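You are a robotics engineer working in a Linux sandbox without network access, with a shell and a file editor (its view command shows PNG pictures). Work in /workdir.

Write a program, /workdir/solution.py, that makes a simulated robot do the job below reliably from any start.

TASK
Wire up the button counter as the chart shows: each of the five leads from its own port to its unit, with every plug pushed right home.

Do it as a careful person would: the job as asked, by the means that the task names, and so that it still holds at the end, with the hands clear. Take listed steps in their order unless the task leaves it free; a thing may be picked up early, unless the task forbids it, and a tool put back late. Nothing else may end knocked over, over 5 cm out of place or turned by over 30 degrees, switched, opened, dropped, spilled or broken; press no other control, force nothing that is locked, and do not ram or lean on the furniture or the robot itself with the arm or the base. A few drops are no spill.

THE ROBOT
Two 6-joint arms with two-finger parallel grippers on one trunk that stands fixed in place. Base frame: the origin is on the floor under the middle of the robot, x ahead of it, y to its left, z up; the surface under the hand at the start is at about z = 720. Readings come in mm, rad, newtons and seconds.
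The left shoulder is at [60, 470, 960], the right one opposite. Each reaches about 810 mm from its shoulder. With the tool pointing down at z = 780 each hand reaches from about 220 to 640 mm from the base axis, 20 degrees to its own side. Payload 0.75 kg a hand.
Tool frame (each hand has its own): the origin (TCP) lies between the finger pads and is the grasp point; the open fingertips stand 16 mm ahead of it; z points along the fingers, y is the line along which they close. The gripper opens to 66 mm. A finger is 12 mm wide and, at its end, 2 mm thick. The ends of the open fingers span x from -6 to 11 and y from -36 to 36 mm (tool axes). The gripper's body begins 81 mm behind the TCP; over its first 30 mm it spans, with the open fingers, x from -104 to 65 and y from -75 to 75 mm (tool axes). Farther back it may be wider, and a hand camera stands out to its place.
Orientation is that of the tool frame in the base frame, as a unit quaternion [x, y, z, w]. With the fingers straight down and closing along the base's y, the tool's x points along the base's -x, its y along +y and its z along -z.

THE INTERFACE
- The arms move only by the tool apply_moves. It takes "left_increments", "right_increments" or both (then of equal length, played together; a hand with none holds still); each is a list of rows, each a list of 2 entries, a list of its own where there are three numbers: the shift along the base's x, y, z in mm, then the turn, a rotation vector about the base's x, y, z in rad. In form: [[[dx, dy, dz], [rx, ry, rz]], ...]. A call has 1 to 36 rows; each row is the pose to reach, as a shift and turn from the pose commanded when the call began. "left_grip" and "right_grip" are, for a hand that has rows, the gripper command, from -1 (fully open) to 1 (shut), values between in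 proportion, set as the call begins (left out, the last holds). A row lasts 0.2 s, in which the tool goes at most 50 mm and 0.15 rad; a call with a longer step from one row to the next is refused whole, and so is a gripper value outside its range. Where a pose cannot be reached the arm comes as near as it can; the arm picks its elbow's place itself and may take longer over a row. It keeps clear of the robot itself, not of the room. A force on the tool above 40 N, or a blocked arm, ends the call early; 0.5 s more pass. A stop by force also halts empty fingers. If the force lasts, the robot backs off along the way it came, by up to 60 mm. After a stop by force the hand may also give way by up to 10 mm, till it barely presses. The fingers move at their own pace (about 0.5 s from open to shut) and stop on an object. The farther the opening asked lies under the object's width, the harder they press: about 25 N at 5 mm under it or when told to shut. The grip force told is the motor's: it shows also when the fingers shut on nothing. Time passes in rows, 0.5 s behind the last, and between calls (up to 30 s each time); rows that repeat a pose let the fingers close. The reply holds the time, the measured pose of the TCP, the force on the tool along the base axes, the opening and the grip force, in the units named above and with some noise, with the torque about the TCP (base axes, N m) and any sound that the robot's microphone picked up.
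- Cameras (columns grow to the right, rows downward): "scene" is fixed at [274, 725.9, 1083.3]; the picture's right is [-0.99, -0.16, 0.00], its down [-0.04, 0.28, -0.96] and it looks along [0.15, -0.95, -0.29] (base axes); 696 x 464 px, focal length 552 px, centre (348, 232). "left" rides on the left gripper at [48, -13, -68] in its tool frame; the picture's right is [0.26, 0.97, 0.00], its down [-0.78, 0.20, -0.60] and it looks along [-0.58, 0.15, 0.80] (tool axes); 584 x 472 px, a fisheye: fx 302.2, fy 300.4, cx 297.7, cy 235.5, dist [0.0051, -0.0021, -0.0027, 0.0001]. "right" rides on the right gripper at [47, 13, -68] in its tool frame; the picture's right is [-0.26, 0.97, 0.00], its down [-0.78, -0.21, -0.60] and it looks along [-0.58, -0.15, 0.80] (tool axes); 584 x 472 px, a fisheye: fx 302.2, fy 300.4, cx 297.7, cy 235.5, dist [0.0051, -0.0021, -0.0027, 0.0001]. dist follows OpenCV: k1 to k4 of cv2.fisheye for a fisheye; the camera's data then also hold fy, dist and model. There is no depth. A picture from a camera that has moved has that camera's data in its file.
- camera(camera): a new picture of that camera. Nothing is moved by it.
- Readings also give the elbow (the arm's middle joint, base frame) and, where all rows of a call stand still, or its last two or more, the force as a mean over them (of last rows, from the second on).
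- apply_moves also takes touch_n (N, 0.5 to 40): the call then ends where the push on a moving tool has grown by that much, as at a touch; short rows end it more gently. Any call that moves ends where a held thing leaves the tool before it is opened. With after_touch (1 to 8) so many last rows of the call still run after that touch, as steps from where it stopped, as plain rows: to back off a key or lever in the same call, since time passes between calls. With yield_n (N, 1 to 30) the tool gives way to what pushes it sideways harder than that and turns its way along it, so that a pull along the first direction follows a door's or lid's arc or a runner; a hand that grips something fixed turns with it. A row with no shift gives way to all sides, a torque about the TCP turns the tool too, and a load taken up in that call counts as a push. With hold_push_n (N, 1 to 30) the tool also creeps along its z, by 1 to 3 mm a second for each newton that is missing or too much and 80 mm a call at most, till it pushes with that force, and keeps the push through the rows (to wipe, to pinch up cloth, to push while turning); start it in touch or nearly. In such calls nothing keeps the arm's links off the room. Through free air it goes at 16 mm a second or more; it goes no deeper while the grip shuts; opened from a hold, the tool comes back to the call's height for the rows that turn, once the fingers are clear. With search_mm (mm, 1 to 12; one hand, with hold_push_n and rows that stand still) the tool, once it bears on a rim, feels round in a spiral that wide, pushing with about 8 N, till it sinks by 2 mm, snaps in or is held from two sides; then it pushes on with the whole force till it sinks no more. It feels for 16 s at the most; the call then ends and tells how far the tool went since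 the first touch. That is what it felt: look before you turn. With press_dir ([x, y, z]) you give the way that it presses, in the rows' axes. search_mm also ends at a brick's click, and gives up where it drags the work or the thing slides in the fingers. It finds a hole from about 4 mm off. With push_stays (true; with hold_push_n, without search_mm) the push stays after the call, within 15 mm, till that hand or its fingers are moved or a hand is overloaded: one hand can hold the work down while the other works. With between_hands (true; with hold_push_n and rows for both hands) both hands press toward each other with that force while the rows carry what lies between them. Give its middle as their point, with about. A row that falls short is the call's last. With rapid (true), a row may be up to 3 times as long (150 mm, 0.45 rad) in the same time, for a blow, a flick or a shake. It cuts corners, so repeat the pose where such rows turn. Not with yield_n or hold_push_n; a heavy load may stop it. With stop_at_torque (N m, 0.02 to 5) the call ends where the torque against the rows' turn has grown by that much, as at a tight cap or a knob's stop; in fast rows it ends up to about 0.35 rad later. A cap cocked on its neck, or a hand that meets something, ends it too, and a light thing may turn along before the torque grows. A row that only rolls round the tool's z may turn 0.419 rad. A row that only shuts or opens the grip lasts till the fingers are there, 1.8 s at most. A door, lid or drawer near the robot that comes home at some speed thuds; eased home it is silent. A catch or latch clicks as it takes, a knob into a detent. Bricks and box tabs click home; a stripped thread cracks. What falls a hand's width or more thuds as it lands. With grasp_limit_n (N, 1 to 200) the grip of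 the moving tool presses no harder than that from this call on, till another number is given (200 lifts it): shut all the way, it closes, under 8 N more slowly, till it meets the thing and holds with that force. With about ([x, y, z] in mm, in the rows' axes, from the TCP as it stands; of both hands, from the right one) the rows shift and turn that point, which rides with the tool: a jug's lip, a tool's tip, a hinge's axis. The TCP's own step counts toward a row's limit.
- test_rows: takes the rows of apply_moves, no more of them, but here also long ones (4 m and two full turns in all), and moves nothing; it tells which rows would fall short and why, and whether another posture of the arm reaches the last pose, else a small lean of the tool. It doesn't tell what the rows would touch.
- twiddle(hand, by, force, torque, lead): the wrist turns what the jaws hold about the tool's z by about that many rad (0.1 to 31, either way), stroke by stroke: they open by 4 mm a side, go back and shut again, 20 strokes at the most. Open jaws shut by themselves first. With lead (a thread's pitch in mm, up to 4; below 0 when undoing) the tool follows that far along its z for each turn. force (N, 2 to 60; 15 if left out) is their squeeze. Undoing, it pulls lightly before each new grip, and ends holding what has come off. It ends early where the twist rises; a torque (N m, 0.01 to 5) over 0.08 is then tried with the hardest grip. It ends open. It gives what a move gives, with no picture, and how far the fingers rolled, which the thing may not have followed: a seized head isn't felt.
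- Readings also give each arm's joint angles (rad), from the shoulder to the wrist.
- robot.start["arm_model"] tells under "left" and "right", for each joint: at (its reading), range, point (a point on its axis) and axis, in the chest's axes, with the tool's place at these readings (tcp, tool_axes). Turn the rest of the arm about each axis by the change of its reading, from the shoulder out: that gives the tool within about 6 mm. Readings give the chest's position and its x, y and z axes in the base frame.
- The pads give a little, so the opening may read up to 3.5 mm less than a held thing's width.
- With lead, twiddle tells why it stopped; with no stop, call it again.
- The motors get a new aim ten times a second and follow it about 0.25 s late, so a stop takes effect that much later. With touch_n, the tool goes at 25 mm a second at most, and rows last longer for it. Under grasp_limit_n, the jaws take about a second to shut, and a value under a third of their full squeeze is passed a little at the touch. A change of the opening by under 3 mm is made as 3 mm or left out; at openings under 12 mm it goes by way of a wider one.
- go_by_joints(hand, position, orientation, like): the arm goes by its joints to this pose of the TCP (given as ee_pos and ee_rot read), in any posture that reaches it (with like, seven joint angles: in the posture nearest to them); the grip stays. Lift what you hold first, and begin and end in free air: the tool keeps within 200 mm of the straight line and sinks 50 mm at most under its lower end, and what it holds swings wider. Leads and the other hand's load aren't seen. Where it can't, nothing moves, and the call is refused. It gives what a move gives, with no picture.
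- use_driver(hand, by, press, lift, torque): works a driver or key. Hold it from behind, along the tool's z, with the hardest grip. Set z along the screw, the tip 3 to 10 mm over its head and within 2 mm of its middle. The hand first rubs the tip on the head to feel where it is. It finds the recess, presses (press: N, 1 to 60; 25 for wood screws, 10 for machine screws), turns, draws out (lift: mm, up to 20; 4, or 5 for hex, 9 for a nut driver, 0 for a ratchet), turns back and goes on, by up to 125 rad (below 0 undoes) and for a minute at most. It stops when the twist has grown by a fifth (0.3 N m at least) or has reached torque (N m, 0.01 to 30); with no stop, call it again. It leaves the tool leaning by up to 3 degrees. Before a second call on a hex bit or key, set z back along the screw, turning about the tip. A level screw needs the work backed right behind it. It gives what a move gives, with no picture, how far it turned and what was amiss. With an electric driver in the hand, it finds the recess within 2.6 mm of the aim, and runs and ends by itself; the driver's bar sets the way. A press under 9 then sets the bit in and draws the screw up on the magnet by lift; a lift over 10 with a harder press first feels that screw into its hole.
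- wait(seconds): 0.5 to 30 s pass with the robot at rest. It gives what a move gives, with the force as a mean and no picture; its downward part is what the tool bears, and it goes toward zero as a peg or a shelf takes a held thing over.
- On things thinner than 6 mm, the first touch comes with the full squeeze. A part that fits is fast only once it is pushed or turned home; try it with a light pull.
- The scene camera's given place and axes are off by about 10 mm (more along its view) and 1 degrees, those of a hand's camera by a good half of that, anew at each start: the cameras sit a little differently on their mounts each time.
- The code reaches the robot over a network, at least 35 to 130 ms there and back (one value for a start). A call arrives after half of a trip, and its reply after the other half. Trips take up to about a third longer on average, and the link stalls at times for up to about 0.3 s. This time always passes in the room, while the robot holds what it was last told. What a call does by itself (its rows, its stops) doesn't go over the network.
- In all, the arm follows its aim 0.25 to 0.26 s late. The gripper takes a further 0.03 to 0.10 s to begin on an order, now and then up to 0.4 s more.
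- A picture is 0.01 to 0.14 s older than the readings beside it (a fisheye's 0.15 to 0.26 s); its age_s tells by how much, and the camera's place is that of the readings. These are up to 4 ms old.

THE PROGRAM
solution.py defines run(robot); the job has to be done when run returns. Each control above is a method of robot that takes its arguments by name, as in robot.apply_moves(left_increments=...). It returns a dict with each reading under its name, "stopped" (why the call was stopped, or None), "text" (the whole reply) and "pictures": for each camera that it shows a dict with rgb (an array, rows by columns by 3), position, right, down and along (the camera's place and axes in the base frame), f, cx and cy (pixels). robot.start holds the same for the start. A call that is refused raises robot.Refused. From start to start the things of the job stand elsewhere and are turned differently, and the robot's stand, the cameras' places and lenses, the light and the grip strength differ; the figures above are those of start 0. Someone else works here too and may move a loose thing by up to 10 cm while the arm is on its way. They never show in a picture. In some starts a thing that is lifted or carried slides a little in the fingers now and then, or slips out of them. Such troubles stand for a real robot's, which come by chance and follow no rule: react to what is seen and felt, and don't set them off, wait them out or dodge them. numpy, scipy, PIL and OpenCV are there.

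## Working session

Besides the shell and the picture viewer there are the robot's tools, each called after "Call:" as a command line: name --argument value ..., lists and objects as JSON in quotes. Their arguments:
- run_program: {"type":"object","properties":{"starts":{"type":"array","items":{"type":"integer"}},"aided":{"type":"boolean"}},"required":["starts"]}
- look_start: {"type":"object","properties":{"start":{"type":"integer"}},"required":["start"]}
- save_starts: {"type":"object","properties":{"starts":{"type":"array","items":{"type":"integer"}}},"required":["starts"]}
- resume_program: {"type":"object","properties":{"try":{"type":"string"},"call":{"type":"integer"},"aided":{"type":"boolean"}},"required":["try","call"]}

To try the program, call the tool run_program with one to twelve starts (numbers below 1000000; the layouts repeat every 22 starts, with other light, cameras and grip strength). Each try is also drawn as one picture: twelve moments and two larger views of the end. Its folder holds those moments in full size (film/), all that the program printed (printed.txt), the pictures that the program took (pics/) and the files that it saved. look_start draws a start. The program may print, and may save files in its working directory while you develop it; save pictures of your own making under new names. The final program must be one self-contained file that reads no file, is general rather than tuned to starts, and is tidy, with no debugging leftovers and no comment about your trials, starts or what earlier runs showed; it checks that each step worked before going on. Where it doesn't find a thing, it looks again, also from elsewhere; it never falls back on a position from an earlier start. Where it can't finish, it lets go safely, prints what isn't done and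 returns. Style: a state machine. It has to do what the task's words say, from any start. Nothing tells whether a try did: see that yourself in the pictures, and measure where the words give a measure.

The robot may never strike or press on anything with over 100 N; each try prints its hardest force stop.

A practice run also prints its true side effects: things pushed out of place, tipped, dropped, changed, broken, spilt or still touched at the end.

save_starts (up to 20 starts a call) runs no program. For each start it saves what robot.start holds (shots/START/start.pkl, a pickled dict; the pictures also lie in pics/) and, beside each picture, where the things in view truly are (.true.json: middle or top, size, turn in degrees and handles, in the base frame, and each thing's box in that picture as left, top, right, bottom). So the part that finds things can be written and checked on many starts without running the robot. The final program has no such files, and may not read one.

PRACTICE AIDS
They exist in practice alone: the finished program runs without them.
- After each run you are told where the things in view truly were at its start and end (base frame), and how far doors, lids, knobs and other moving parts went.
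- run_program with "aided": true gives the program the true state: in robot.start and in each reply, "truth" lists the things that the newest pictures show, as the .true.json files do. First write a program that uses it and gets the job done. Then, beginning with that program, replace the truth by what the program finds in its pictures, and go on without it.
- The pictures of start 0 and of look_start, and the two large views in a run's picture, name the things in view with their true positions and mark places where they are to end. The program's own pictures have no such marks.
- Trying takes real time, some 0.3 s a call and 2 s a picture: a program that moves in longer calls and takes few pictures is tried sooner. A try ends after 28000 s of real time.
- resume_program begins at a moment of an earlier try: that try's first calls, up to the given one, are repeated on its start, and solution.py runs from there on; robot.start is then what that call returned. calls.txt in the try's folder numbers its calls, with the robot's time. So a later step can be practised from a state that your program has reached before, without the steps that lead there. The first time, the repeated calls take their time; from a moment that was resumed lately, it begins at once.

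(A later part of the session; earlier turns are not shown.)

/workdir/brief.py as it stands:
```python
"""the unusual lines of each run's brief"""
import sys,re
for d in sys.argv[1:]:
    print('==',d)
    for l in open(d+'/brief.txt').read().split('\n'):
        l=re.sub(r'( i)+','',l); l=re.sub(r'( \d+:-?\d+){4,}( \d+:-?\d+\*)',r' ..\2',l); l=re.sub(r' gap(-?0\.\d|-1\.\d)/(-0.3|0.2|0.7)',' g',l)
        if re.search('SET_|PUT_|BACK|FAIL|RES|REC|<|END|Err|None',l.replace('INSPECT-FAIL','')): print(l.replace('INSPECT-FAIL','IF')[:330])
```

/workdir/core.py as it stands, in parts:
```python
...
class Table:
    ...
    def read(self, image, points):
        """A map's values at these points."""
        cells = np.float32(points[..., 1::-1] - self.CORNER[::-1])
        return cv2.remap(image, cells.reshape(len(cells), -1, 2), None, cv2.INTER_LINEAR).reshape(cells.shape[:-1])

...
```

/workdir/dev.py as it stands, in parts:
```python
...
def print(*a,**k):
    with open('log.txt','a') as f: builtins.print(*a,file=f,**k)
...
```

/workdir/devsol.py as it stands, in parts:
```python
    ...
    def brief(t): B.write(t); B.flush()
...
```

Call:
run_program --starts '[396,397,398,400,401,403,406,408,414,416,425]' --aided true

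```text
start 396: the program ran to its end; ended at 958 s after 634 calls; force stops 0; side effects: none; picture: runs/069_start396/film.png
truly, at the start (base frame, mm): blue lead middle [433.0, -66.0, 726.0]; blue plug middle [369.0, 107.0, 726.0], turned 52.0 degrees; blue plug middle [509.0, -228.0, 730.0], turned 171.0 degrees; red lead middle [358.0, -56.0, 723.0]; red plug middle [401.0, 214.0, 726.0], turned -2.0 degrees; red plug middle [318.0, -327.0, 728.0], turned 174.0 degrees; black lead middle [318.0, -223.0, 722.0]; black plug middle [293.0, 79.0, 726.0], turned 5.0 degrees; black plug middle [343.0, -526.0, 726.0], turned -175.0 degrees; green lead middle [442.0, -233.0, 723.0]; green plug middle [456.0, 8.0, 726.0], turned -16.0 degrees; green plug middle [449.0, -476.0, 726.0], turned -174.0 degrees; yellow lead middle [502.0, -287.0, 722.0]; yellow plug middle [513.0, -111.0, 726.0], turned -4.0 degrees; yellow plug middle [490.0, -462.0, 726.0], turned 176.0 degrees; new sieve middle [387.0, 390.0, 733.0], turned -90.0 degrees
truly, at the end (base frame, mm): blue lead middle [500.0, 9.0, 742.0]; blue plug middle [533.0, 95.0, 766.0], turned -85.0 degrees; blue plug middle [533.0, -20.0, 766.0], turned 91.0 degrees; red lead middle [442.0, 73.0, 741.0]; red plug middle [541.0, 245.0, 766.0], turned -90.0 degrees; red plug middle [541.0, -60.0, 766.0], turned -90.0 degrees; black lead middle [465.0, -232.0, 750.0]; black plug middle [531.0, -100.0, 766.0], turned -90.0 degrees; black plug middle [531.0, -475.0, 766.0], turned -90.0 degrees; green lead middle [471.0, -189.0, 750.0]; green plug middle [530.0, -140.0, 766.0], turned -90.0 degrees; green plug middle [530.0, -368.0, 766.0], turned -91.0 degrees; yellow lead middle [440.0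, -204.0, 746.0]; yellow plug middle [533.0, -180.0, 766.0], turned -90.0 degrees; yellow plug middle [533.0, -268.0, 766.0], turned -90.0 degrees; new sieve middle [387.0, 390.0, 733.0], turned -90.0 degrees
All five leads are plugged in.

start 397: the program ran to its end; ended at 681 s after 449 calls; force stops 0; side effects: none; picture: runs/069_start397/film.png
truly, at the start (base frame, mm): blue lead middle [460.0, 15.0, 722.0]; blue plug middle [507.0, 194.0, 726.0], turned -6.0 degrees; blue plug middle [417.0, -163.0, 726.0], turned 178.0 degrees; red lead middle [472.0, 60.0, 723.0]; red plug middle [466.0, 332.0, 726.0], turned -3.0 degrees; red plug middle [453.0, -209.0, 726.0], turned 171.0 degrees; black lead middle [359.0, -104.0, 722.0]; black plug middle [411.0, 195.0, 726.0], turned -10.0 degrees; black plug middle [306.0, -404.0, 726.0], turned 170.0 degrees; green lead middle [381.0, -212.0, 723.0]; green plug middle [370.0, 31.0, 727.0], turned 6.0 degrees; green plug middle [383.0, -455.0, 726.0], turned -180.0 degrees; yellow lead middle [479.0, -223.0, 724.0]; yellow plug middle [455.0, -49.0, 726.0], turned 10.0 degrees; yellow plug middle [499.0, -398.0, 726.0], turned -173.0 degrees; new sieve middle [387.0, 390.0, 733.0], turned -90.0 degrees
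truly, at the end (base frame, mm): blue lead middle [458.0, 2.0, 741.0]; blue plug middle [533.0, 95.0, 766.0], turned -90.0 degrees; blue plug middle [533.0, -20.0, 766.0], turned -90.0 degrees; red lead middle [446.0, 61.0, 739.0]; red plug middle [541.0, 245.0, 766.0], turned -90.0 degrees; red plug middle [541.0, -60.0, 766.0], turned -90.0 degrees; black lead middle [425.0, -255.0, 735.0]; black plug middle [531.0, -100.0, 766.0], turned -90.0 degrees; black plug middle [531.0, -475.0, 766.0], turned -91.0 degrees; green lead middle [452.0, -198.0, 747.0]; green plug middle [530.0, -139.0, 766.0], turned -92.0 degrees; green plug middle [530.0, -367.0, 766.0], turned -91.0 degrees; yellow lead middle [438.0, -220.0, 744.0]; yellow plug middle [533.0, -180.0, 766.0], turned -90.0 degrees; yellow plug middle [533.0, -268.0, 766.0], turned -90.0 degrees; new sieve middle [387.0, 390.0, 733.0], turned -90.0 degrees
All five leads are plugged in.

start 398: the program ran to its end; ended at 2151 s after 1516 calls; force stops 1, the hardest at 41 N; side effects: none; picture: runs/069_start398/film.png
truly, at the start (base frame, mm): blue lead middle [474.0, 24.0, 723.0]; blue plug middle [481.0, 210.0, 726.0], turned 3.0 degrees; blue plug middle [447.0, -159.0, 729.0], turned 171.0 degrees; red lead middle [414.0, 7.0, 723.0]; red plug middle [386.0, 280.0, 726.0], turned 5.0 degrees; red plug middle [463.0, -261.0, 726.0], turned -162.0 degrees; black lead middle [323.0, -254.0, 722.0]; black plug middle [283.0, 47.0, 726.0], turned 8.0 degrees; black plug middle [364.0, -555.0, 726.0], turned -172.0 degrees; green lead middle [441.0, -126.0, 722.0]; green plug middle [445.0, 117.0, 726.0], turned -4.0 degrees; green plug middle [426.0, -368.0, 726.0], turned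 175.0 degrees; yellow lead middle [514.0, -250.0, 722.0]; yellow plug middle [509.0, -74.0, 726.0], turned 1.0 degrees; yellow plug middle [518.0, -426.0, 726.0], turned -179.0 degrees
truly, at the end (base frame, mm): blue lead middle [439.0, 32.0, 746.0]; blue plug middle [533.0, 95.0, 766.0], turned -90.0 degrees; blue plug middle [533.0, -20.0, 766.0], turned -90.0 degrees; red lead middle [434.0, 64.0, 739.0]; red plug middle [541.0, 245.0, 766.0], turned 108.0 degrees; red plug middle [541.0, -60.0, 766.0], turned -89.0 degrees; black lead middle [418.0, -274.0, 736.0]; black plug middle [530.0, -101.0, 766.0], turned -88.0 degrees; black plug middle [530.0, -475.0, 765.0], turned -90.0 degrees; green lead middle [416.0, -161.0, 736.0]; green plug middle [530.0, -141.0, 766.0], turned -89.0 degrees; green plug middle [304.0, -142.0, 729.0], turned 62.0 degrees; yellow lead middle [438.0, -223.0, 747.0]; yellow plug middle [533.0, -180.0, 766.0], turned -90.0 degrees; yellow plug middle [533.0, -268.0, 766.0], turned -91.0 degrees; new sieve middle [387.0, 390.0, 733.0], turned -90.0 degrees
Not pushed home: green lead at label printer

start 400: the program ran to its end; ended at 724 s after 452 calls; force stops 0; side effects: none; picture: runs/069_start400/film.png
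truly, at the start (base frame, mm): blue lead middle [432.0, 71.0, 722.0]; blue plug middle [424.0, 256.0, 726.0], turned 0.0 degrees; blue plug middle [446.0, -115.0, 726.0], turned -176.0 degrees; red lead middle [391.0, -28.0, 722.0]; red plug middle [391.0, 244.0, 726.0], turned 5.0 degrees; red plug middle [425.0, -295.0, 726.0], turned -160.0 degrees; black lead middle [351.0, -190.0, 722.0]; black plug middle [289.0, 107.0, 726.0], turned 12.0 degrees; black plug middle [413.0, -488.0, 726.0], turned -168.0 degrees; green lead middle [439.0, -153.0, 726.0]; green plug middle [411.0, 85.0, 729.0], turned 20.0 degrees; green plug middle [447.0, -394.0, 726.0], turned -175.0 degrees; yellow lead middle [517.0, -250.0, 722.0]; yellow plug middle [517.0, -74.0, 726.0], turned 0.0 degrees; yellow plug middle [517.0, -426.0, 726.0], turned -180.0 degrees; new sieve middle [387.0, 390.0, 733.0], turned -90.0 degrees
truly, at the end (base frame, mm): blue lead middle [442.0, 17.0, 745.0]; blue plug middle [533.0, 95.0, 766.0], turned -90.0 degrees; blue plug middle [533.0, -20.0, 766.0], turned -89.0 degrees; red lead middle [414.0, 91.0, 740.0]; red plug middle [541.0, 245.0, 766.0], turned -90.0 degrees; red plug middle [541.0, -60.0, 766.0], turned -90.0 degrees; black lead middle [441.0, -237.0, 749.0]; black plug middle [531.0, -100.0, 766.0], turned -91.0 degrees; black plug middle [531.0, -475.0, 766.0], turned -90.0 degrees; green lead middle [415.0, -245.0, 742.0]; green plug middle [530.0, -140.0, 766.0], turned -91.0 degrees; green plug middle [530.0, -368.0, 766.0], turned -90.0 degrees; yellow lead middle [439.0, -221.0, 744.0]; yellow plug middle [533.0, -180.0, 766.0], turned -90.0 degrees; yellow plug middle [533.0, -268.0, 766.0], turned -90.0 degrees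; new sieve middle [387.0, 390.0, 733.0], turned -90.0 degrees
All five leads are plugged in.

start 401: the program ran to its end; ended at 785 s after 480 calls; force stops 1, the hardest at 40 N; side effects: none; picture: runs/069_start401/film.png
truly, at the start (base frame, mm): blue lead middle [406.0, 168.0, 722.0]; blue plug middle [417.0, 354.0, 726.0], turned -4.0 degrees; blue plug middle [394.0, -17.0, 726.0], turned 176.0 degrees; red lead middle [301.0, -24.0, 722.0]; red plug middle [283.0, 249.0, 726.0], turned 4.0 degrees; red plug middle [320.0, -297.0, 726.0], turned -176.0 degrees; black lead middle [355.0, -30.0, 722.0]; black plug middle [344.0, 273.0, 726.0], turned 2.0 degrees; black plug middle [366.0, -334.0, 726.0], turned -178.0 degrees; green lead middle [413.0, -156.0, 722.0]; green plug middle [433.0, 87.0, 726.0], turned -9.0 degrees; green plug middle [399.0, -399.0, 726.0], turned 176.0 degrees; yellow lead middle [439.0, -247.0, 722.0]; yellow plug middle [438.0, -71.0, 726.0], turned 2.0 degrees; yellow plug middle [440.0, -423.0, 726.0], turned -179.0 degrees
truly, at the end (base frame, mm): blue lead middle [399.0, 56.0, 750.0]; blue plug middle [483.0, 145.0, 766.0], turned -90.0 degrees; blue plug middle [483.0, 29.0, 766.0], turned -89.0 degrees; red lead middle [378.0, 116.0, 739.0]; red plug middle [491.0, 295.0, 766.0], turned -90.0 degrees; red plug middle [491.0, -10.0, 766.0], turned -89.0 degrees; black lead middle [376.0, -201.0, 737.0]; black plug middle [481.0, -50.0, 766.0], turned -90.0 degrees; black plug middle [481.0, -425.0, 766.0], turned -90.0 degrees; green lead middle [419.0, -140.0, 752.0]; green plug middle [480.0, -90.0, 767.0], turned -91.0 degrees; green plug middle [480.0, -317.0, 767.0], turned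 -92.0 degrees; yellow lead middle [388.0, -174.0, 747.0]; yellow plug middle [483.0, -130.0, 766.0], turned -90.0 degrees; yellow plug middle [483.0, -218.0, 766.0], turned -90.0 degrees; new sieve middle [337.0, 440.0, 733.0], turned -90.0 degrees
All five leads are plugged in.

start 403: the program ran to its end; ended at 2076 s after 1383 calls; force stops 0; side effects: none; picture: runs/069_start403/film.png
truly, at the start (base frame, mm): blue lead middle [447.0, 65.0, 722.0]; blue plug middle [451.0, 251.0, 726.0], turned -1.0 degrees; blue plug middle [443.0, -121.0, 726.0], turned 178.0 degrees; red lead middle [423.0, -22.0, 723.0]; red plug middle [416.0, 251.0, 726.0], turned 3.0 degrees; red plug middle [408.0, -295.0, 726.0], turned 177.0 degrees; black lead middle [427.0, -228.0, 722.0]; black plug middle [398.0, 73.0, 726.0], turned 5.0 degrees; black plug middle [444.0, -530.0, 726.0], turned -176.0 degrees; green lead middle [465.0, -183.0, 723.0]; green plug middle [507.0, 56.0, 726.0], turned -7.0 degrees; green plug middle [423.0, -422.0, 726.0], turned 166.0 degrees; yellow lead middle [501.0, -230.0, 723.0]; yellow plug middle [475.0, -56.0, 727.0], turned 14.0 degrees; yellow plug middle [516.0, -405.0, 726.0], turned -174.0 degrees; new sieve middle [387.0, 390.0, 733.0], turned -90.0 degrees
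truly, at the end (base frame, mm): blue lead middle [472.0, -13.0, 756.0]; blue plug middle [533.0, 95.0, 766.0], turned -90.0 degrees; blue plug middle [533.0, -20.0, 766.0], turned -90.0 degrees; red lead middle [442.0, 70.0, 737.0]; red plug middle [541.0, 245.0, 766.0], turned -90.0 degrees; red plug middle [541.0, -60.0, 766.0], turned -90.0 degrees; black lead middle [417.0, -267.0, 734.0]; black plug middle [531.0, -100.0, 766.0], turned -90.0 degrees; black plug middle [531.0, -475.0, 766.0], turned -90.0 degrees; green lead middle [437.0, -215.0, 748.0]; green plug middle [530.0, -140.0, 766.0], turned -90.0 degrees; green plug middle [530.0, -368.0, 766.0], turned -90.0 degrees; yellow lead middle [438.0, -225.0, 745.0]; yellow plug middle [533.0, -180.0, 766.0], turned -90.0 degrees; yellow plug middle [533.0, -268.0, 766.0], turned -90.0 degrees; new sieve middle [387.0, 390.0, 733.0], turned -90.0 degrees
All five leads are plugged in.

start 406: the program ran to its end; ended at 1950 s after 1221 calls; force stops 2, the hardest at 40 N; side effects: none; picture: runs/069_start406/film.png
truly, at the start (base frame, mm): blue lead middle [395.0, 4.0, 722.0]; blue plug middle [412.0, 190.0, 726.0], turned -5.0 degrees; blue plug middle [377.0, -181.0, 726.0], turned 175.0 degrees; red lead middle [268.0, 30.0, 723.0]; red plug middle [235.0, 302.0, 726.0], turned 8.0 degrees; red plug middle [276.0, -242.0, 726.0], turned 171.0 degrees; black lead middle [299.0, -180.0, 724.0]; black plug middle [274.0, 120.0, 726.0], turned 9.0 degrees; black plug middle [341.0, -480.0, 726.0], turned -173.0 degrees; green lead middle [323.0, -82.0, 722.0]; green plug middle [357.0, 158.0, 726.0], turned -7.0 degrees; green plug middle [291.0, -323.0, 726.0],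 turned 179.0 degrees; yellow lead middle [407.0, -203.0, 722.0]; yellow plug middle [442.0, -31.0, 726.0], turned -12.0 degrees; yellow plug middle [371.0, -375.0, 726.0], turned 168.0 degrees; new sieve middle [337.0, 440.0, 733.0], turned -90.0 degrees
truly, at the end (base frame, mm): blue lead middle [415.0, 36.0, 761.0]; blue plug middle [483.0, 145.0, 766.0], turned -90.0 degrees; blue plug middle [483.0, 30.0, 766.0], turned -91.0 degrees; red lead middle [389.0, 110.0, 740.0]; red plug middle [491.0, 295.0, 766.0], turned -90.0 degrees; red plug middle [491.0, -10.0, 766.0], turned -90.0 degrees; black lead middle [376.0, -201.0, 735.0]; black plug middle [481.0, -50.0, 766.0], turned -91.0 degrees; black plug middle [481.0, -425.0, 766.0], turned -90.0 degrees; green lead middle [411.0, -153.0, 763.0]; green plug middle [480.0, -318.0, 766.0], turned 90.0 degrees; green plug middle [480.0, -90.0, 765.0], turned -91.0 degrees; yellow lead middle [395.0, -172.0, 748.0]; yellow plug middle [483.0, -130.0, 766.0], turned -90.0 degrees; yellow plug middle [483.0, -218.0, 766.0], turned -90.0 degrees; new sieve middle [337.0, 440.0, 733.0], turned -90.0 degrees
All five leads are plugged in.

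start 408: the program ran to its end; ended at 717 s after 444 calls; force stops 0; side effects: none; picture: runs/069_start408/film.png
truly, at the start (base frame, mm): blue lead middle [460.0, 49.0, 722.0]; blue plug middle [460.0, 235.0, 726.0], turned 0.0 degrees; blue plug middle [459.0, -137.0, 726.0], turned 179.0 degrees; red lead middle [369.0, -75.0, 723.0]; red plug middle [332.0, 188.0, 726.0], turned -11.0 degrees; red plug middle [404.0, -340.0, 726.0], turned 175.0 degrees; black lead middle [357.0, -106.0, 722.0]; black plug middle [384.0, 197.0, 726.0], turned -5.0 degrees; black plug middle [329.0, -408.0, 726.0], turned 175.0 degrees; green lead middle [465.0, -198.0, 722.0]; green plug middle [512.0, 41.0, 726.0], turned -11.0 degrees; green plug middle [418.0, -437.0, 726.0], turned 169.0 degrees; yellow lead middle [503.0, -217.0, 722.0]; yellow plug middle [504.0, -41.0, 726.0], turned -2.0 degrees; yellow plug middle [503.0, -393.0, 726.0], turned -180.0 degrees; new sieve middle [387.0, 390.0, 733.0], turned -90.0 degrees
truly, at the end (base frame, mm): blue lead middle [434.0, 37.0, 746.0]; blue plug middle [533.0, 95.0, 766.0], turned 89.0 degrees; blue plug middle [533.0, -20.0, 766.0], turned -90.0 degrees; red lead middle [438.0, 55.0, 751.0]; red plug middle [541.0, 245.0, 766.0], turned -90.0 degrees; red plug middle [541.0, -60.0, 766.0], turned -90.0 degrees; black lead middle [408.0, -267.0, 737.0]; black plug middle [531.0, -100.0, 766.0], turned -90.0 degrees; black plug middle [531.0, -475.0, 766.0], turned -90.0 degrees; green lead middle [415.0, -251.0, 742.0]; green plug middle [530.0, -140.0, 766.0], turned -90.0 degrees; green plug middle [530.0, -368.0, 766.0], turned -90.0 degrees; yellow lead middle [439.0, -217.0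, 744.0]; yellow plug middle [533.0, -180.0, 766.0], turned -90.0 degrees; yellow plug middle [533.0, -268.0, 766.0], turned -90.0 degrees; new sieve middle [387.0, 390.0, 733.0], turned -90.0 degrees
All five leads are plugged in.

start 414: the program ran to its end; ended at 1127 s after 754 calls; force stops 0; side effects: none; picture: runs/069_start414/film.png
truly, at the start (base frame, mm): blue lead middle [506.0, 5.0, 722.0]; blue plug middle [507.0, 191.0, 726.0], turned 0.0 degrees; blue plug middle [509.0, -181.0, 726.0], turned -180.0 degrees; red lead middle [330.0, -12.0, 722.0]; red plug middle [302.0, 261.0, 726.0], turned 6.0 degrees; red plug middle [356.0, -285.0, 726.0], turned -176.0 degrees; black lead middle [365.0, -214.0, 722.0]; black plug middle [362.0, 90.0, 726.0], turned 0.0 degrees; black plug middle [367.0, -518.0, 726.0], turned -180.0 degrees; green lead middle [467.0, -154.0, 722.0]; green plug middle [467.0, 87.0, 726.0], turned 9.0 degrees; green plug middle [433.0, -394.0, 726.0], turned 174.0 degrees; yellow lead middle [447.0, -113.0, 724.0]; yellow plug middle [408.0, 59.0, 726.0], turned 13.0 degrees; yellow plug middle [494.0, -282.0, 726.0], turned -162.0 degrees; new sieve middle [387.0, 390.0, 733.0], turned -90.0 degrees
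truly, at the end (base frame, mm): blue lead middle [477.0, -19.0, 766.0]; blue plug middle [533.0, 94.0, 766.0], turned -104.0 degrees; blue plug middle [533.0, -20.0, 766.0], turned -91.0 degrees; red lead middle [430.0, 69.0, 737.0]; red plug middle [541.0, 245.0, 766.0], turned -90.0 degrees; red plug middle [541.0, -60.0, 766.0], turned -90.0 degrees; black lead middle [444.0, -260.0, 751.0]; black plug middle [530.0, -100.0, 765.0], turned -90.0 degrees; black plug middle [531.0, -475.0, 766.0], turned -90.0 degrees; green lead middle [454.0, -203.0, 740.0]; green plug middle [530.0, -140.0, 766.0], turned -91.0 degrees; green plug middle [530.0, -368.0, 766.0], turned -90.0 degrees; yellow lead middle [476.0, -169.0, 768.0]; yellow plug middle [533.0, -180.0, 766.0], turned -91.0 degrees; yellow plug middle [533.0, -267.0, 766.0], turned 88.0 degrees; new sieve middle [387.0, 390.0, 733.0], turned -90.0 degrees
All five leads are plugged in.

start 416: the program ran to its end; ended at 1111 s after 719 calls; force stops 0; side effects: none; picture: runs/069_start416/film.png
truly, at the start (base frame, mm): blue lead middle [472.0, 73.0, 722.0]; blue plug middle [489.0, 258.0, 726.0], turned -4.0 degrees; blue plug middle [433.0, -108.0, 726.0], turned 159.0 degrees; red lead middle [414.0, -1.0, 722.0]; red plug middle [398.0, 272.0, 726.0], turned 4.0 degrees; red plug middle [405.0, -274.0, 726.0], turned 172.0 degrees; black lead middle [322.0, -154.0, 722.0]; black plug middle [305.0, 149.0, 726.0], turned 3.0 degrees; black plug middle [340.0, -457.0, 726.0], turned -177.0 degrees; green lead middle [469.0, -131.0, 722.0]; green plug middle [510.0, 109.0, 726.0], turned -10.0 degrees; green plug middle [422.0, -370.0, 726.0], turned 168.0 degrees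; yellow lead middle [469.0, -118.0, 724.0]; yellow plug middle [454.0, 57.0, 726.0], turned 1.0 degrees; yellow plug middle [470.0, -294.0, 726.0], turned -177.0 degrees
truly, at the end (base frame, mm): blue lead middle [435.0, 88.0, 744.0]; blue plug middle [533.0, 145.0, 766.0], turned -90.0 degrees; blue plug middle [533.0, 30.0, 766.0], turned -90.0 degrees; red lead middle [460.0, 92.0, 750.0]; red plug middle [541.0, 295.0, 766.0], turned 90.0 degrees; red plug middle [541.0, -10.0, 766.0], turned -90.0 degrees; black lead middle [429.0, -194.0, 739.0]; black plug middle [531.0, -50.0, 766.0], turned -90.0 degrees; black plug middle [531.0, -425.0, 766.0], turned -90.0 degrees; green lead middle [454.0, -157.0, 741.0]; green plug middle [530.0, -90.0, 766.0], turned -90.0 degrees; green plug middle [530.0, -318.0, 766.0], turned -90.0 degrees; yellow lead middle [473.0, -123.0, 750.0]; yellow plug middle [533.0, -130.0, 766.0], turned -90.0 degrees; yellow plug middle [533.0, -218.0, 766.0], turned -90.0 degrees; new sieve middle [387.0, 440.0, 733.0], turned -90.0 degrees
All five leads are plugged in.

start 425: the program ran to its end; ended at 1238 s after 795 calls; force stops 1, the hardest at 43 N; side effects: none; picture: runs/069_start425/film.png
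truly, at the start (base frame, mm): blue lead middle [447.0, 65.0, 722.0]; blue plug middle [451.0, 251.0, 726.0], turned -1.0 degrees; blue plug middle [443.0, -121.0, 726.0], turned 178.0 degrees; red lead middle [423.0, -22.0, 723.0]; red plug middle [416.0, 251.0, 726.0], turned 3.0 degrees; red plug middle [408.0, -295.0, 726.0], turned 177.0 degrees; black lead middle [427.0, -228.0, 722.0]; black plug middle [398.0, 73.0, 726.0], turned 5.0 degrees; black plug middle [444.0, -530.0, 726.0], turned -176.0 degrees; green lead middle [465.0, -183.0, 723.0]; green plug middle [507.0, 56.0, 726.0], turned -7.0 degrees; green plug middle [423.0, -422.0, 726.0], turned 166.0 degrees; yellow lead middle [501.0, -230.0, 723.0]; yellow plug middle [475.0, -56.0, 727.0], turned 14.0 degrees; yellow plug middle [516.0, -405.0, 726.0], turned -174.0 degrees; new sieve middle [387.0, 390.0, 733.0], turned -90.0 degrees
truly, at the end (base frame, mm): blue lead middle [439.0, 26.0, 743.0]; blue plug middle [533.0, 95.0, 766.0], turned -90.0 degrees; blue plug middle [533.0, -20.0, 766.0], turned -89.0 degrees; red lead middle [419.0, 74.0, 742.0]; red plug middle [541.0, 245.0, 766.0], turned -90.0 degrees; red plug middle [541.0, -60.0, 766.0], turned -90.0 degrees; black lead middle [470.0, -222.0, 744.0]; black plug middle [531.0, -100.0, 765.0], turned -90.0 degrees; black plug middle [531.0, -475.0, 766.0], turned -90.0 degrees; green lead middle [413.0, -252.0, 741.0]; green plug middle [530.0, -140.0, 766.0], turned -90.0 degrees; green plug middle [530.0, -368.0, 766.0], turned -90.0 degrees; yellow lead middle [438.0, -219.0, 748.0]; yellow plug middle [533.0, -180.0, 766.0], turned -90.0 degrees; yellow plug middle [533.0, -268.0, 766.0], turned -90.0 degrees; new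 sieve middle [387.0, 390.0, 733.0], turned -90.0 degrees
All five leads are plugged in.
```

```bash
cd /workdir && python3 brief.py runs/069_start398 runs/069_start403 runs/069_start406 | cut -c1-220
```

```text
== runs/069_start398
  35 yel(-38,24,91) r(15,18,-15,0,0.7)>START: w12.2 SET_DOWN
 237 gre(-101,218,86) l(15,4) move: w16.0 SET_DOWN
 263 gre(-200,185,118) r(15,26,-10,0,0.7)>PRINT: w16.0 SET_DOWN
 290 gre(-244,143,141) r(15,18,-10,0,0.7)>PRINT: w16.6 h.78 4:2 7:3 8:3 11:3 14:3 BACK_OFF h.78 .. 16:10* 16:10 g
 418 blu(-89,-78,-87) l(170,18,0,0,-0.3)s130 move: w2.9 <431 force> PUT_BACK
 479 gre(-102,-242,-72) r(15,11)>label p: w10.9 SET_DOWN
 498 gre(-76,-260,-80) r(42,-25,-32,180,-2)>label p: w6.4 b.76 3:-1 6:-1 BACK_OFF b.74 3:-2 6:-2 BACK_OFF b.81 3:-2 6:-2 BACK_OFF b.83 3:-1 6:-1 BACK_OFF b.81 3:-1 6:-1 BACK_OFF b.82 SET_DOWN PUT_BACK
 581 gre(-60,-274,-50) r(15,11)>label p: w10.9 SET_DOWN
 602 gre(-200,-296,-96) r(15,11)>label p: w10.9 SET_DOWN
 621 gre(-70,-295,-49) r(15,11)>label p: w10.9 SET_DOWN
 640 gre(-100,-300,-74) r(42,-30,-32,180,-2)>label p: w6.1 b.74 3:-1 6:-1 BACK_OFF b.74 3:-1 6:-1 BACK_OFF b.78 3:-1 6:-1 BACK_OFF b.76 3:-0 6:1 BACK_OFF b.74 3:-1 6:-1 BACK_OFF b.69 3:-2 6:-1 BACK_OFF b.74 3:-2 6:-2 BAC
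 779 gre(-89,-300,-56) r(15,11)>label p: w10.9 SET_DOWN
 800 gre(-214,-162,142) r(15,18) move: w10.9 SET_DOWN
 821 gre(-81,-132,78) r(15,4,-10,0,0.7)>label p: w16.0 SET_DOWN
 842 gre(-181,-88,65) r(15,4) move: w10.9 SET_DOWN
 861 gre(-184,-82,68) r(15,4) move: w11.2 SET_DOWN
 882 gre(-175,-83,58) r(15,4) move: w10.9 SET_DOWN
 903 gre(-190,-74,73) r(15,11)>label p: w10.9 SET_DOWN
 924 gre(-192,-83,40) r(42,-25,-32,180,-2)>label p: APPROACH-FAIL
 930 gre(-191,-81,63) r(11,4) move: w11.2 SET_DOWN
 951 gre(-195,-80,75) r(15,11)>label p: w10.9 SET_DOWN
 973 gre(-185,-76,49) r(15,4)>label p: w17.9 SET_DOWN
 992 gre(-191,-61,58) r(15,4)>label p: w18.2 h.65 SET_DOWN
1015 gre(-187,-72,29) r(15,4) move: w18.9 SET_DOWN
1034 check MISSED-FAIL ['bowl feeder'] g w10.9 RESEAT 10:32 13:33 13:33 g
1050 gre(-189,-41,35) r(15,11)>label p: w11.2 SET_DOWN
1072 gre(-180,-49,32) r(15,11)>label p: w10.9 SET_DOWN
1093 gre(-170,-32,40) r(15,11)>label p: w11.2 SET_DOWN
1114 gre(-194,-23,59) r(15,11) move: w11.2 SET_DOWN
1136 gre(-188,-27,51) r(42,-25,-32,180,-2)>label p: w6.4 b.80 3:-1 6:-1 BACK_OFF b.80 3:-2 6:-2 BACK_OFF b.80 3:-2 6:-2 BACK_OFF b.77 3:-0 6:1 BACK_OFF SET_DOWN PUT_BACK
1200 gre(-225,-35,94) r(15,4,0,0,5.2) move: w18.9 SET_DOWN
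1223 gre(-229,-28,103) r(15,4,0,0,5.2) move: w19.2 SET_DOWN
1242 gre(-164,-5,72) r(42,-25,-32,180,-2)>label p: w6.1 b.87 3:-1 6:-1 BACK_OFF b.91 3:-1 6:-1 BACK_OFF b.91 3:-2 6:-2 BACK_OFF b.88 3:-2 6:-2 BACK_OFF b.86 3:-2 6:-2 BACK_OFF b.86 3:0 6:1 BACK_OFF b.89 3:-2 6:-2 BACK_OF
1394 gre(-269,-60,154) r(15,11,0,0,5.2) move: w19.5 SET_DOWN
1413 gre(-219,-8,121) r(42,-25,-32,180,-2)>label p: w6.4 b.85 3:-1 6:1 BACK_OFF b.93 3:-1 6:-1 BACK_OFF b.93 3:-2 6:-2 BACK_OFF b.93 3:-0 6:0 BACK_OFF b.93 3:-1 6:-1 BACK_OFF b.88 3:-0 6:0 BACK_OFF b.88
END calls 1516 cpu 149 wall 3862 missing ['label printer']
== runs/069_start403
  35 yel(-31,-303,-83) r(15,18,15,0,0.7)>start k: w11.8 SET_DOWN
 174 gre(-41,155,82) l(5,4,-15,0,0.7) move: w17.1 SET_DOWN
 277 blu(-271,29,133) r(15,18) move: w11.8 SET_DOWN
 379 red(-153,-122,-91) l(182,34,0,0,-0.3)s130 move: w0.0 GRASP-FAIL
 427 red(-155,-115,-98) l(230,18,0,0,-0.3)s130 move: w0.0 GRASP-FAIL
 441 red(-155,-115,-98)? l(146,34,0,0,-0.3)s110 move: w2.5 <452 stoppedn row 4 (left hand): the held t> PUT_BACK RECOVER
 496 gre(-148,-337,-85) r(15,18) move: w10.8 SET_DOWN
 515 gre(-180,-357,-100) r(42,-25,-32,180,-2)>label p: w6.2 SET_DOWN PUT_BACK
 533 gre(-168,-339,-82) r(42,-25,32,180,-2)>label p: w6.2 b.87 SET_DOWN PUT_BACK
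 556 gre(-172,-329,-113) r(42,-25,-32,180,-2)>label p: w6.5 b.81 3:1 6:1 BACK_OFF b.80 3:1 6:1 BACK_OFF b.77 SET_DOWN PUT_BACK
 602 gre(-157,-332,-90) r(15,11)>label p: w10.8 SET_DOWN
 623 gre(-212,-333,-106) r(15,11)>label p: w10.8 SET_DOWN
 642 gre(-75,-281,-35) r(15,11)>label p: w10.8 SET_DOWN
 661 gre(-83,-325,-59) r(15,11)>label p: w10.8 SET_DOWN
 682 gre(-62,-288,-42) r(15,11)>label p: w10.8 SET_DOWN
 703 gre(-219,-332,-112) r(15,11)>label p: w10.8 SET_DOWN
 722 gre(-182,-355,-108) r(42,-30,-32,180,-2)>label p: w2.2 GRASP-FAIL
 734 gre(-173,-356,-106) r(42,-25,-32,180,-2)>label p: w6.2 b.80 3:1 6:1 BACK_OFF b.80 3:1 6:1 BACK_OFF b.77 3:0 6:1 BACK_OFF b.79 3:1 6:1 BACK_OFF b.77 3:1 6:1 BACK_OFF SET_DOWN PUT_BACK
 809 gre(-165,-344,-97) r(42,-30,-32,180,-2)>label p: w2.2 GRASP-FAIL
 821 gre(-157,-346,-90) r(42,-30,-32,180,-2)>label p: w2.5 GRASP-FAIL
 833 gre(-151,-349,-89) r(42,-25,32,180,-2)>label p: w6.5 b.84 3:1 6:3 8:3 BACK_OFF SET_DOWN PUT_BACK
 869 gre(-170,-329,-124) r(42,-25,-32,180,-2)>label p: w6.2 b.80 3:1 6:1 BACK_OFF b.81 3:1 6:1 BACK_OFF b.80 3:0 6:1 BACK_OFF b.80 3:1 6:1 BACK_OFF b.76 3:0 6:1 BACK_OFF b.85 3:0 6:1 BACK_OFF b.89 3:0 6:0 BACK_OFF b.89 3
1005 gre(-153,-342,-86) r(42,-30,32,180,-2)>label p: w2.5 GRASP-FAIL
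1017 gre(-160,-347,-85) r(42,-25,32,180,-2)>label p: w5.9 SET_DOWN PUT_BACK
1036 gre(-173,-343,-92) r(42,-30,32,180,-2)>label p: w6.2 b.75 3:1 6:1 BACK_OFF b.84 SET_DOWN PUT_BACK
1076 gre(-177,-331,-113) r(42,-25,-32,180,-2)>label p: w6.2 SET_DOWN PUT_BACK
1095 gre(-163,-330,-119) r(42,-30,-32,180,-2)>label p: w6.2 b.78 3:1 6:1 BACK_OFF b.80 3:1 6:1 BACK_OFF b.83 3:1 6:1 BACK_OFF b.83 3:1 6:1 BACK_OFF b.81 3:1 6:1 BACK_OFF b.83 3:2 6:3 8:3 BACK_OFF gapNone/32.2 w0.0 RESEAT
1198 gre(-49,-286,-20) r(42,-25,32,180,-2)>label p: w2.5 GRASP-FAIL
1244 check g w11.8 RESEAT 10:13 13:13 13:14 g
1259 check g gapNone/-0.3 w11.8 RESEAT 13:15 16:16 16:16 g
1276 check g w11.8 RESEAT 13:15 16:16 16:16 g
1291 check g w16.1 RESEAT 16:12 19:13 19:13 g
1306 check g w12.1 RESEAT 13:11 16:11 16:12 g
1321 check g w11.8 RESEAT 10:32 13:33 13:33 g
1336 check g w11.8 RESEAT 13:15 16:15 16:16 g
1351 check g w12.1 RESEAT 10:17 13:17 13:17 g
1367 check g w11.8 RESEAT 10:31 13:32 13:32 g
END calls 1383 cpu 124 wall 3310 missing []
== runs/069_start406
 361 red(-174,-107,-108)? l(170,18,0,0,-0.3)s110 move: w1.8 SET_DOWN
 427 gre(-110,147,78) l(15,18) move: w15.9 SET_DOWN
 451 gre(-210,4,67) r(15,11)>PRINT: w10.8 DRAPED463 PUT_BACK
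 474 gre(-216,11,-118) r(15,11,-15,0,0.7)>PRINT: w10.8 <489 force> SET_DOWN PUT_BACK
 499 gre(-199,28,-74) l(15,18) move: w10.8 SET_DOWN w15.9 SWAP_ENDS h.91 .. 10:7* 10:8 g
 557 gre(-167,38,90) r(15,11)>label p: w10.8 SET_DOWN
 577 gre(-195,55,-85) r(15,4)>label p: w11.1 SET_DOWN
 599 gre(-187,-32,129) r(15,11)>label p: w10.8 SET_DOWN
 618 gre(-215,-21,124) r(15,11)>label p: w10.8 SET_DOWN
 639 gre(-218,-7,111) r(15,18)>label p: w10.8 SET_DOWN
 661 gre(-211,-35,133) r(15,11)>label p: w10.8 SET_DOWN
 687 gre(-158,-161,-47) r(15,4,0,0,5.2) move: w10.8 SET_DOWN CHOOSE-FAIL CHOOSE-FAIL
 716 gre(-48,-174,-16) r(42,-25,32,180,-2)>label p: w5.7 DRAPED728 <730 stoppedn row 4 (right hand): the held > PUT_BACK
 736 gre(-46,-175,-8) r(42,-25,32,180,-2)>label p: w6.6 SET_DOWN <751 stoppedn row 3 (right hand): the held > PUT_BACK CHOOSE-FAIL
 761 gre(-22,-173,-4) r(50,18,0,0,-0.3)s60 move: w3.3 <776 blocked> SET_DOWN PUT_BACK
 785 gre(-86,-162,18) r(15,4,0,0,5.2) move: w19.2 <797 force> SET_DOWN PUT_BACK
 806 gre(-87,-160,22) r(11,4,0,0,5.2) move: w20.1 SET_DOWN
 828 gre(-170,-76,7) r(15,11)>label p: w18.9 h.89 SET_DOWN
 851 gre(-79,-73,31) r(5,11,0,0,5.2) move: w18.0 SET_DOWN CHOOSE-FAIL
 877 gre(-152,-9,36) r(26,11) move: w14.7 SET_DOWN
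 899 gre(-164,-30,-10) r(15,11)>label p: w18.9 h.50 4:4 7:5 10:5 13:7 13:8 16:9 19:11 19:13 19:17 BACK_OFF SET_DOWN
 939 gre(-266,11,-175) r(15,18)>label p: w10.8 SET_DOWN
 967 gre(-243,-161,-35) r(15,18,0,180,0.7) move: w19.2 SET_DOWN
 988 gre(-176,-228,-27) r(15,11)>label p: w19.2 h.91 SET_DOWN
1009 gre(-200,-60,36) r(15,11)>label p: w19.2 h.91 SET_DOWN
1030 gre(-223,60,65) r(15,4)>label p: w15.9 SET_DOWN
1082 check gap1.1/0.7 w11.7 RESEAT 13:10 16:10 16:10 g
1097 check g g w12.0 RESEAT 10:17 13:18 13:18 g
1114 check g w12.0 RESEAT 13:17 16:17 16:17 g
1129 check g w16.2 RESEAT 10:11 13:12 13:12 g
1144 check g w12.0 RESEAT 10:11 13:11 13:11 g
1159 check g w12.0 RESEAT 10:14 13:14 13:14 g
1174 check g w12.0 RESEAT 10:30 13:30 13:30 g
1190 check g w12.0 RESEAT 10:14 13:14 13:14 g
1205 check gap1.1/-0.3 w11.7 RESEAT 10:31 13:31 13:31 g
END calls 1221 cpu 149 wall 3027 missing []
```

```bash
cd /workdir && grep -n -A22 "^ 498 choose" runs/069_start398/log.txt | cut -c1-170; grep -A16 "^1242 choose" runs/069_start398/log.txt | cut -c1-170;  grep -A20 "^ 734 choose" runs/069_start403/log.txt | cut -c1-170
```

```text
260: 498 choose   -> approach green [-74, -276, -41, -80, 5, 86] 1.73 right (42, -25, -32, 180, -2) label printer direct slide [0. 0.] err [-0.1, -1.3, -1.8, 8.7, 5.0]
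261- 498 approach -> grasp 
262-      shut 6.4 25.0
263- 501 grasp    -> lift w 6.4/25 err [-2.5 -0.2 -0.6 92.1  1. ] roll 15 pads [-38.9  -0.4  -2.3]
264- 506 lift     -> present 
265-      boot share 0.76 moved [ 0.4 -0.6  0.2 -0.2 -3.4  1.5]
266- 510 present  -> line_up w 6.4/25 err [ -2.5  -2.5   0.7 179.4  -0.1] roll 0 pads [-39.4   0.1  -0.1]
267- 512 line_up  -> enter 
268-      F 3s [-1.4  0.6 -1.9] err [ -1.2  -2.4  -0.2 179.9  -0.5] [-11.   -1.7   3.3]  
269-      F 6s [-1.4  0.5 -2. ] err [ -1.2  -2.5  -0.4 179.7   0.3] [-15.4  -1.    4.2]  
270- 519 enter    -> back_off 
271- 521 back_off -> present 
272-      boot share 0.74 moved [-0.2  0.2  0.   0.1  0.4  0.6]
273- 523 present  -> line_up w 6.4/25 err [  -1.8   -1.7    0.5 -179.9    0.2] roll 0 pads [-39.2  -0.   -0.4]
274- 525 line_up  -> enter 
275-      F 3s [-1.6  0.1 -2. ] err [  -1.4   -1.    -0.3 -180.     0.4] [-10.4  -0.5   2.9]  
276-      F 6s [-1.6  0.1 -2. ] err [ -1.4  -0.9   0.7 179.9   0.3] [-12.4  -0.6  -0.8]  
277- 529 enter    -> back_off 
278- 531 back_off -> present 
279-      boot share 0.81 moved [ -0.    1.9   1.4  -0.1  -1.1 -45.2]
280- 533 present  -> line_up w 6.4/24 err [  -2.1    0.5    1.4 -180.    -0.2] roll 0 pads [-39.2  -0.6  -2.2]
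281- 535 line_up  -> enter 
282-      F 3s [-1.7  0.3 -4.9] err [ -1.5  -0.8   0.9 175.8   3.7] [-11.5  -1.3   1.9]  
1242 choose   -> approach green [-160, 9, -38, 73, 2, -2] 1.93 right (42, -25, -32, 180, -2) label printer direct slide [ -6. -19.] err [0.7, 1.4, -2.0, -0.1, 1.6]
1242 approach -> grasp 
      shut 6.1 25.2
1245 grasp    -> lift w 6.1/25 err [-4.6 -2.3 -1.6  0.8 -0. ] roll 0 pads [-37.   -0.6   1.2]
1250 lift     -> present 
      boot share 0.87 moved [  1.8   0.7   4.8  -1.8  -3.2 -26.7]
1254 present  -> line_up w 6.4/25 err [-2.4 -1.3  0.2  0.2  0.7] roll 0 pads [-38.9  -1.6  -2.4]
1257 line_up  -> enter 
      F 3s [-1.2 -0.6 -2.4] err [-2.  -1.7 -0.8 -3.1  2.3] [-10.1  -2.1   1.6]  
      F 6s [-1.1 -0.7 -2.6] err [-1.9 -1.6 -1.  -2.5  3.1] [-11.6  -0.6  -2.1]  
1264 enter    -> back_off 
1266 back_off -> present 
      boot share 0.91 moved [-0.1  1.4  1.3  2.2 -0.9  1.1]
1268 present  -> line_up w 6.4/25 err [-2.  -1.9  0.  -1.2  1.8] roll 0 pads [-38.9  -1.5  -3. ]
1270 line_up  -> enter 
      F 3s [-1.4  0.2 -2. ] err [-1.2 -0.8 -0.3 -1.3  2.3] [-9.9 -2.   3.1]  
      F 6s [-1.3 -0.5 -2.1] err [-2.1 -1.3  0.4 -1.7  2.1] [-14.4  -0.3   2.7]  
 734 choose   -> approach green [-178, -372, -39, -107, -2, -7] 1.70 right (42, -25, -32, 180, -2) label printer direct slide [ 6. 19.] err [0.8, -1.3, -2.1, -87.7, -1.7]
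 734 approach -> grasp 
      shut 6.2 29.4
 737 grasp    -> lift w 6.2/29 err [  1.2  -0.2  -0.6 -89.1   1. ] roll 0 pads [-39.6  -1.   -0.3]
 741 lift     -> present 
      boot share 0.80 moved [ 1.  -0.2  1.8  0.3 -1.3  2.3]
 745 present  -> line_up w 6.2/29 err [ 0.6 -1.3  1.2  0.2 -0.2] roll 0 pads [-40.7  -0.6  -1.2]
 747 line_up  -> enter 
      F 3s [ 0.8  0.5 -0.6] err [ 0.  -1.5  0.9 -1.2  1.1] [-6.6  0.4  3. ]  
      F 6s [ 0.8 -0.6 -1.7] err [ 0.  -2.7 -0.  -3.1  2.3] [-8.2 -1.8  2.6]  
 751 enter    -> back_off 
 753 back_off -> present 
      boot share 0.80 moved [-0.   1.4  1.4  2.  -2.3  0.6]
 755 present  -> line_up w 6.2/29 err [ 0.2 -1.2  0.4 -1.4 -0.3] roll 0 pads [-40.8  -0.6  -0.9]
 757 line_up  -> enter 
      F 3s [0.7 0.2 0.1] err [-0.1 -1.9  0.6 -0.9 -0. ] [-9.9 -3.9  3.3]  
      F 6s [ 0.8 -0.3 -0.5] err [ 0.  -1.4  1.1 -2.1  0.1] [-12.   -2.5   2.6]  
 761 enter    -> back_off 
 763 back_off -> present 
      boot share 0.77 moved [-0.   0.7  0.4  1.2 -0.6  0.5]
 765 present  -> line_up w 6.2/30 err [ 0.  -1.3  1.  -0.8 -0.3] roll 0 pads [-40.8  -0.3  -0.8]
```

```bash
cd /workdir && cat > gstat2.py <<'E'
import glob,re,os
for d in sorted(glob.glob('runs/0[2-9]*_start*')):
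    f=d+'/brief.txt'
    if not os.path.exists(f): continue
    t=open(f).read()
    if not re.match(r'( i)*\n +\d\d ',t): continue
    out=[]
    for l in t.split('\n'):
        m=re.match(r' *\d+ gre\((-?\d+),(-?\d+),(-?\d+)\)\?? ([lr])\((\d+)[^)]*\)(s\d+)?( move|>\w+)[^:]*:( w[\d.]+)?(.*)',l)
        if m:
            w=float((m[8] or ' w0')[2:]); side=9<w<12.5
            out.append('%s%s%s(%s,%s,%s)%s'%(m[4],'c' if int(m[5])>45 else '',{' move':'m','>PRINT':'P','>label':'L'}[m[7]]+('-' if m[7]!=' move' and ('SET_D' in m[9] or 'PUT_B' in m[9]) else ''),m[1],m[2],m[3],'SIDE' if side else ''))
            if side: break
    s=int(d.split('start')[1])
    if len(out)!=2 or 'SIDE' in out[-1]: print(d[5:8],s,'L%d'%(s%22),' '.join(out))
    else: print(d[5:8],s,'L%d'%(s%22),'ok',out[0][1]+out[1][1])
E
python3 gstat2.py > tmp/g.txt; grep -c . tmp/g.txt; grep " ok" tmp/g.txt | awk '{printf "%s%s ",$3,$5}'; echo; grep -v " ok" tmp/g.txt | cut -c1-200
```

```text
62
L0PL L6LP L15PL L19LP L18LP L3PL L0PL L2Lm L4LP L10LP L1PL L1PL L10LP L0PL L1LP L4LP L18LP 
025 1 L1 rm(-177,134,96) rP(-139,59,99) rL(-170,-440,-86)
025 10 L10 rcm(-176,-274,-80) rm(-155,-262,-88) rL(-140,-241,-80) rm(-146,121,79) rcm(-147,122,80) rP(-202,27,77)
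025 2 L2 rL(-120,-270,-95) rcm(-125,138,80) rP(-140,73,72)
025 7 L7 rL(-131,-323,-110) lm(-43,138,70) rP(-201,112,120)
026 10 L10 rL(-205,-273,-94) rP-(-197,135,104) rcm(-28,-26,-10) rcm(-31,-61,-31) rP(-159,0,31)
026 11 L11 rP-(-178,223,91) rm(-203,142,102) rP(-201,102,103) rL(-129,-397,-73)
026 12 L12 rm(-129,-338,-100) rL(-117,-280,-97) lm(-43,127,65) lm(-177,138,101) lm(-180,134,101) rm(-202,123,110) rm(-196,127,110) lm(-182,137,100) rP(-209,116,118)
026 16 L16 rL(-129,-391,-102) rcm(-40,108,70) rcm(-128,-239,56) rP(-168,-300,90)
026 18 L18 rL(-114,-294,-96) rm(-91,137,72) rP-(-170,116,93) rP-(-185,120,96) rP-(-194,114,104) rP-(-187,120,96) rP-(-185,119,96) rP-(-185,121,96) rm(-188,115,98) rP-(-185,120,95) rP-(-173,109,83) rP-
026 20 L20 rL(-125,-320,-101) lm(-36,136,79) rP(-201,111,103)
026 21 L21 lcm(-168,280,95) rP(-266,199,126) rL(-146,-234,-98)
027 10 L10 rL(-205,-274,-95) rcm(-192,137,104) rP(-181,85,108)
027 20 L20 rL(-125,-320,-102) lm(-36,132,82) lm(-27,130,76) lm(-15,125,70) rcm(-15,125,70) rcm(-16,128,69) rcm(-72,0,28) rP(-161,60,81)
027 4 L4 rL-(-99,-300,-85) rcm(-135,185,89) rcm(-99,-297,-96) rL(-67,-292,-58) rcm(-130,163,93) rP-(-117,134,92) rP(-185,123,131)
027 5 L5 lm(-64,137,81) rP(-224,158,133) rL(-101,-280,-89)
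027 8 L8 rL(-175,-287,-94) rcm(-161,145,83) rP(-177,115,70)
027 9 L9 lm(-38,249,79) rP(-247,194,132) rL(-140,-228,-128)
031 117 L7 rcm(-39,156,83) rL-(-153,-288,-89) rL-(-185,-281,-79) rcm(-140,-133,-54) rm(-154,-291,-79) rL-(-208,-323,-108)SIDE
031 122 L12 lm(-35,141,76) lm(-30,141,80) rL(-129,-337,-101) rcm(-29,116,58) rm(-138,25,11)
031 128 L18 rL(-114,-294,-96) rcm(-127,122,74) rm(-201,82,81)
031 130 L20 lm(-37,159,78) rL(-125,-320,-102) lm(-41,115,59) rP(-182,112,118)
031 61 L17 rL(-125,-431,-89) rcm(-125,75,74) rm(-202,80,99)
033 225 L5 rP-(-62,139,82) rP(-243,144,101) rL(-88,-368,-52)
033 227 L7 rcm(-39,156,82) rL(-145,-283,-88) rcm(-34,37,38) rP(-107,-14,15)
036 247 L5 rP-(-64,138,82) rP(-242,145,102) rL(-101,-344,-62)
036 249 L7 rcm(-40,154,82) rcm(-138,-154,-79) rP(-180,-179,-67) rL(-159,-262,-106)
036 252 L10 rL(-206,-275,-102) lcm(-136,133,81) rP(-202,81,81)
036 254 L12 rP-(-33,143,78) rP(-143,101,89) rL(-136,-420,-115)
036 260 L18 rL(-114,-294,-96) lm(-133,139,86) rm(-183,122,105) rP(-212,110,129)
036 271 L7 rcm(-39,158,82) rP-(-23,4,32)SIDE
036 293 L7 rcm(-39,156,82) rcm(-138,-147,-54) rcm(-163,-159,-52) rP-(-186,-203,-68)SIDE
053 334 L4 rL(-100,-300,-86) lm(-137,138,79) rP-(-134,135,72) rP-(-137,131,77) rP(-135,133,78)
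053 337 L7 rm(-39,157,83) rP(-180,130,94) rL(-126,-372,-126)
053 342 L12 rm(-33,143,78) rL(-135,-373,-110) rP(-147,132,84)
053 348 L18 rL-(-114,-295,-95) rL-(-116,-295,-96) rL-(-116,-299,-92) rL(-114,-301,-93) lm(-107,143,75) rm(-122,119,76)
053 350 L20 lm(-37,160,79) rP(-183,109,133) rL(-130,-338,-118)
053 359 L7 lm(-42,159,81) rP(-200,160,103) rL-(-136,-355,-92)SIDE
053 381 L7 lm(-38,158,83) rP(-185,137,101) rL(-125,-364,-122)
069 398 L2 lm(-101,218,86) rP-(-200,185,118) rP(-244,143,141) rL-(-102,-242,-72)SIDE
069 401 L5 lm(-64,137,81) rP(-226,161,131) rL(-113,-281,-90)
069 403 L7 lm(-41,155,82) rP(-200,165,114) rm(-148,-337,-85)SIDE
069 406 L10 rL(-205,-274,-99) lm(-110,147,78) rP-(-210,4,67)SIDE
069 408 L12 rm(-33,142,79) rP(-143,103,90) rL(-134,-419,-113)
069 416 L20 lm(-37,158,78) rP(-186,110,134) rL(-130,-340,-100)
069 425 L7 rm(-39,158,83) rL(-125,-345,-86) rcm(-140,126,83) rcm(-140,125,79) rP-(-134,99,66) rcm(-135,99,67) rm(-198,82,86)
```

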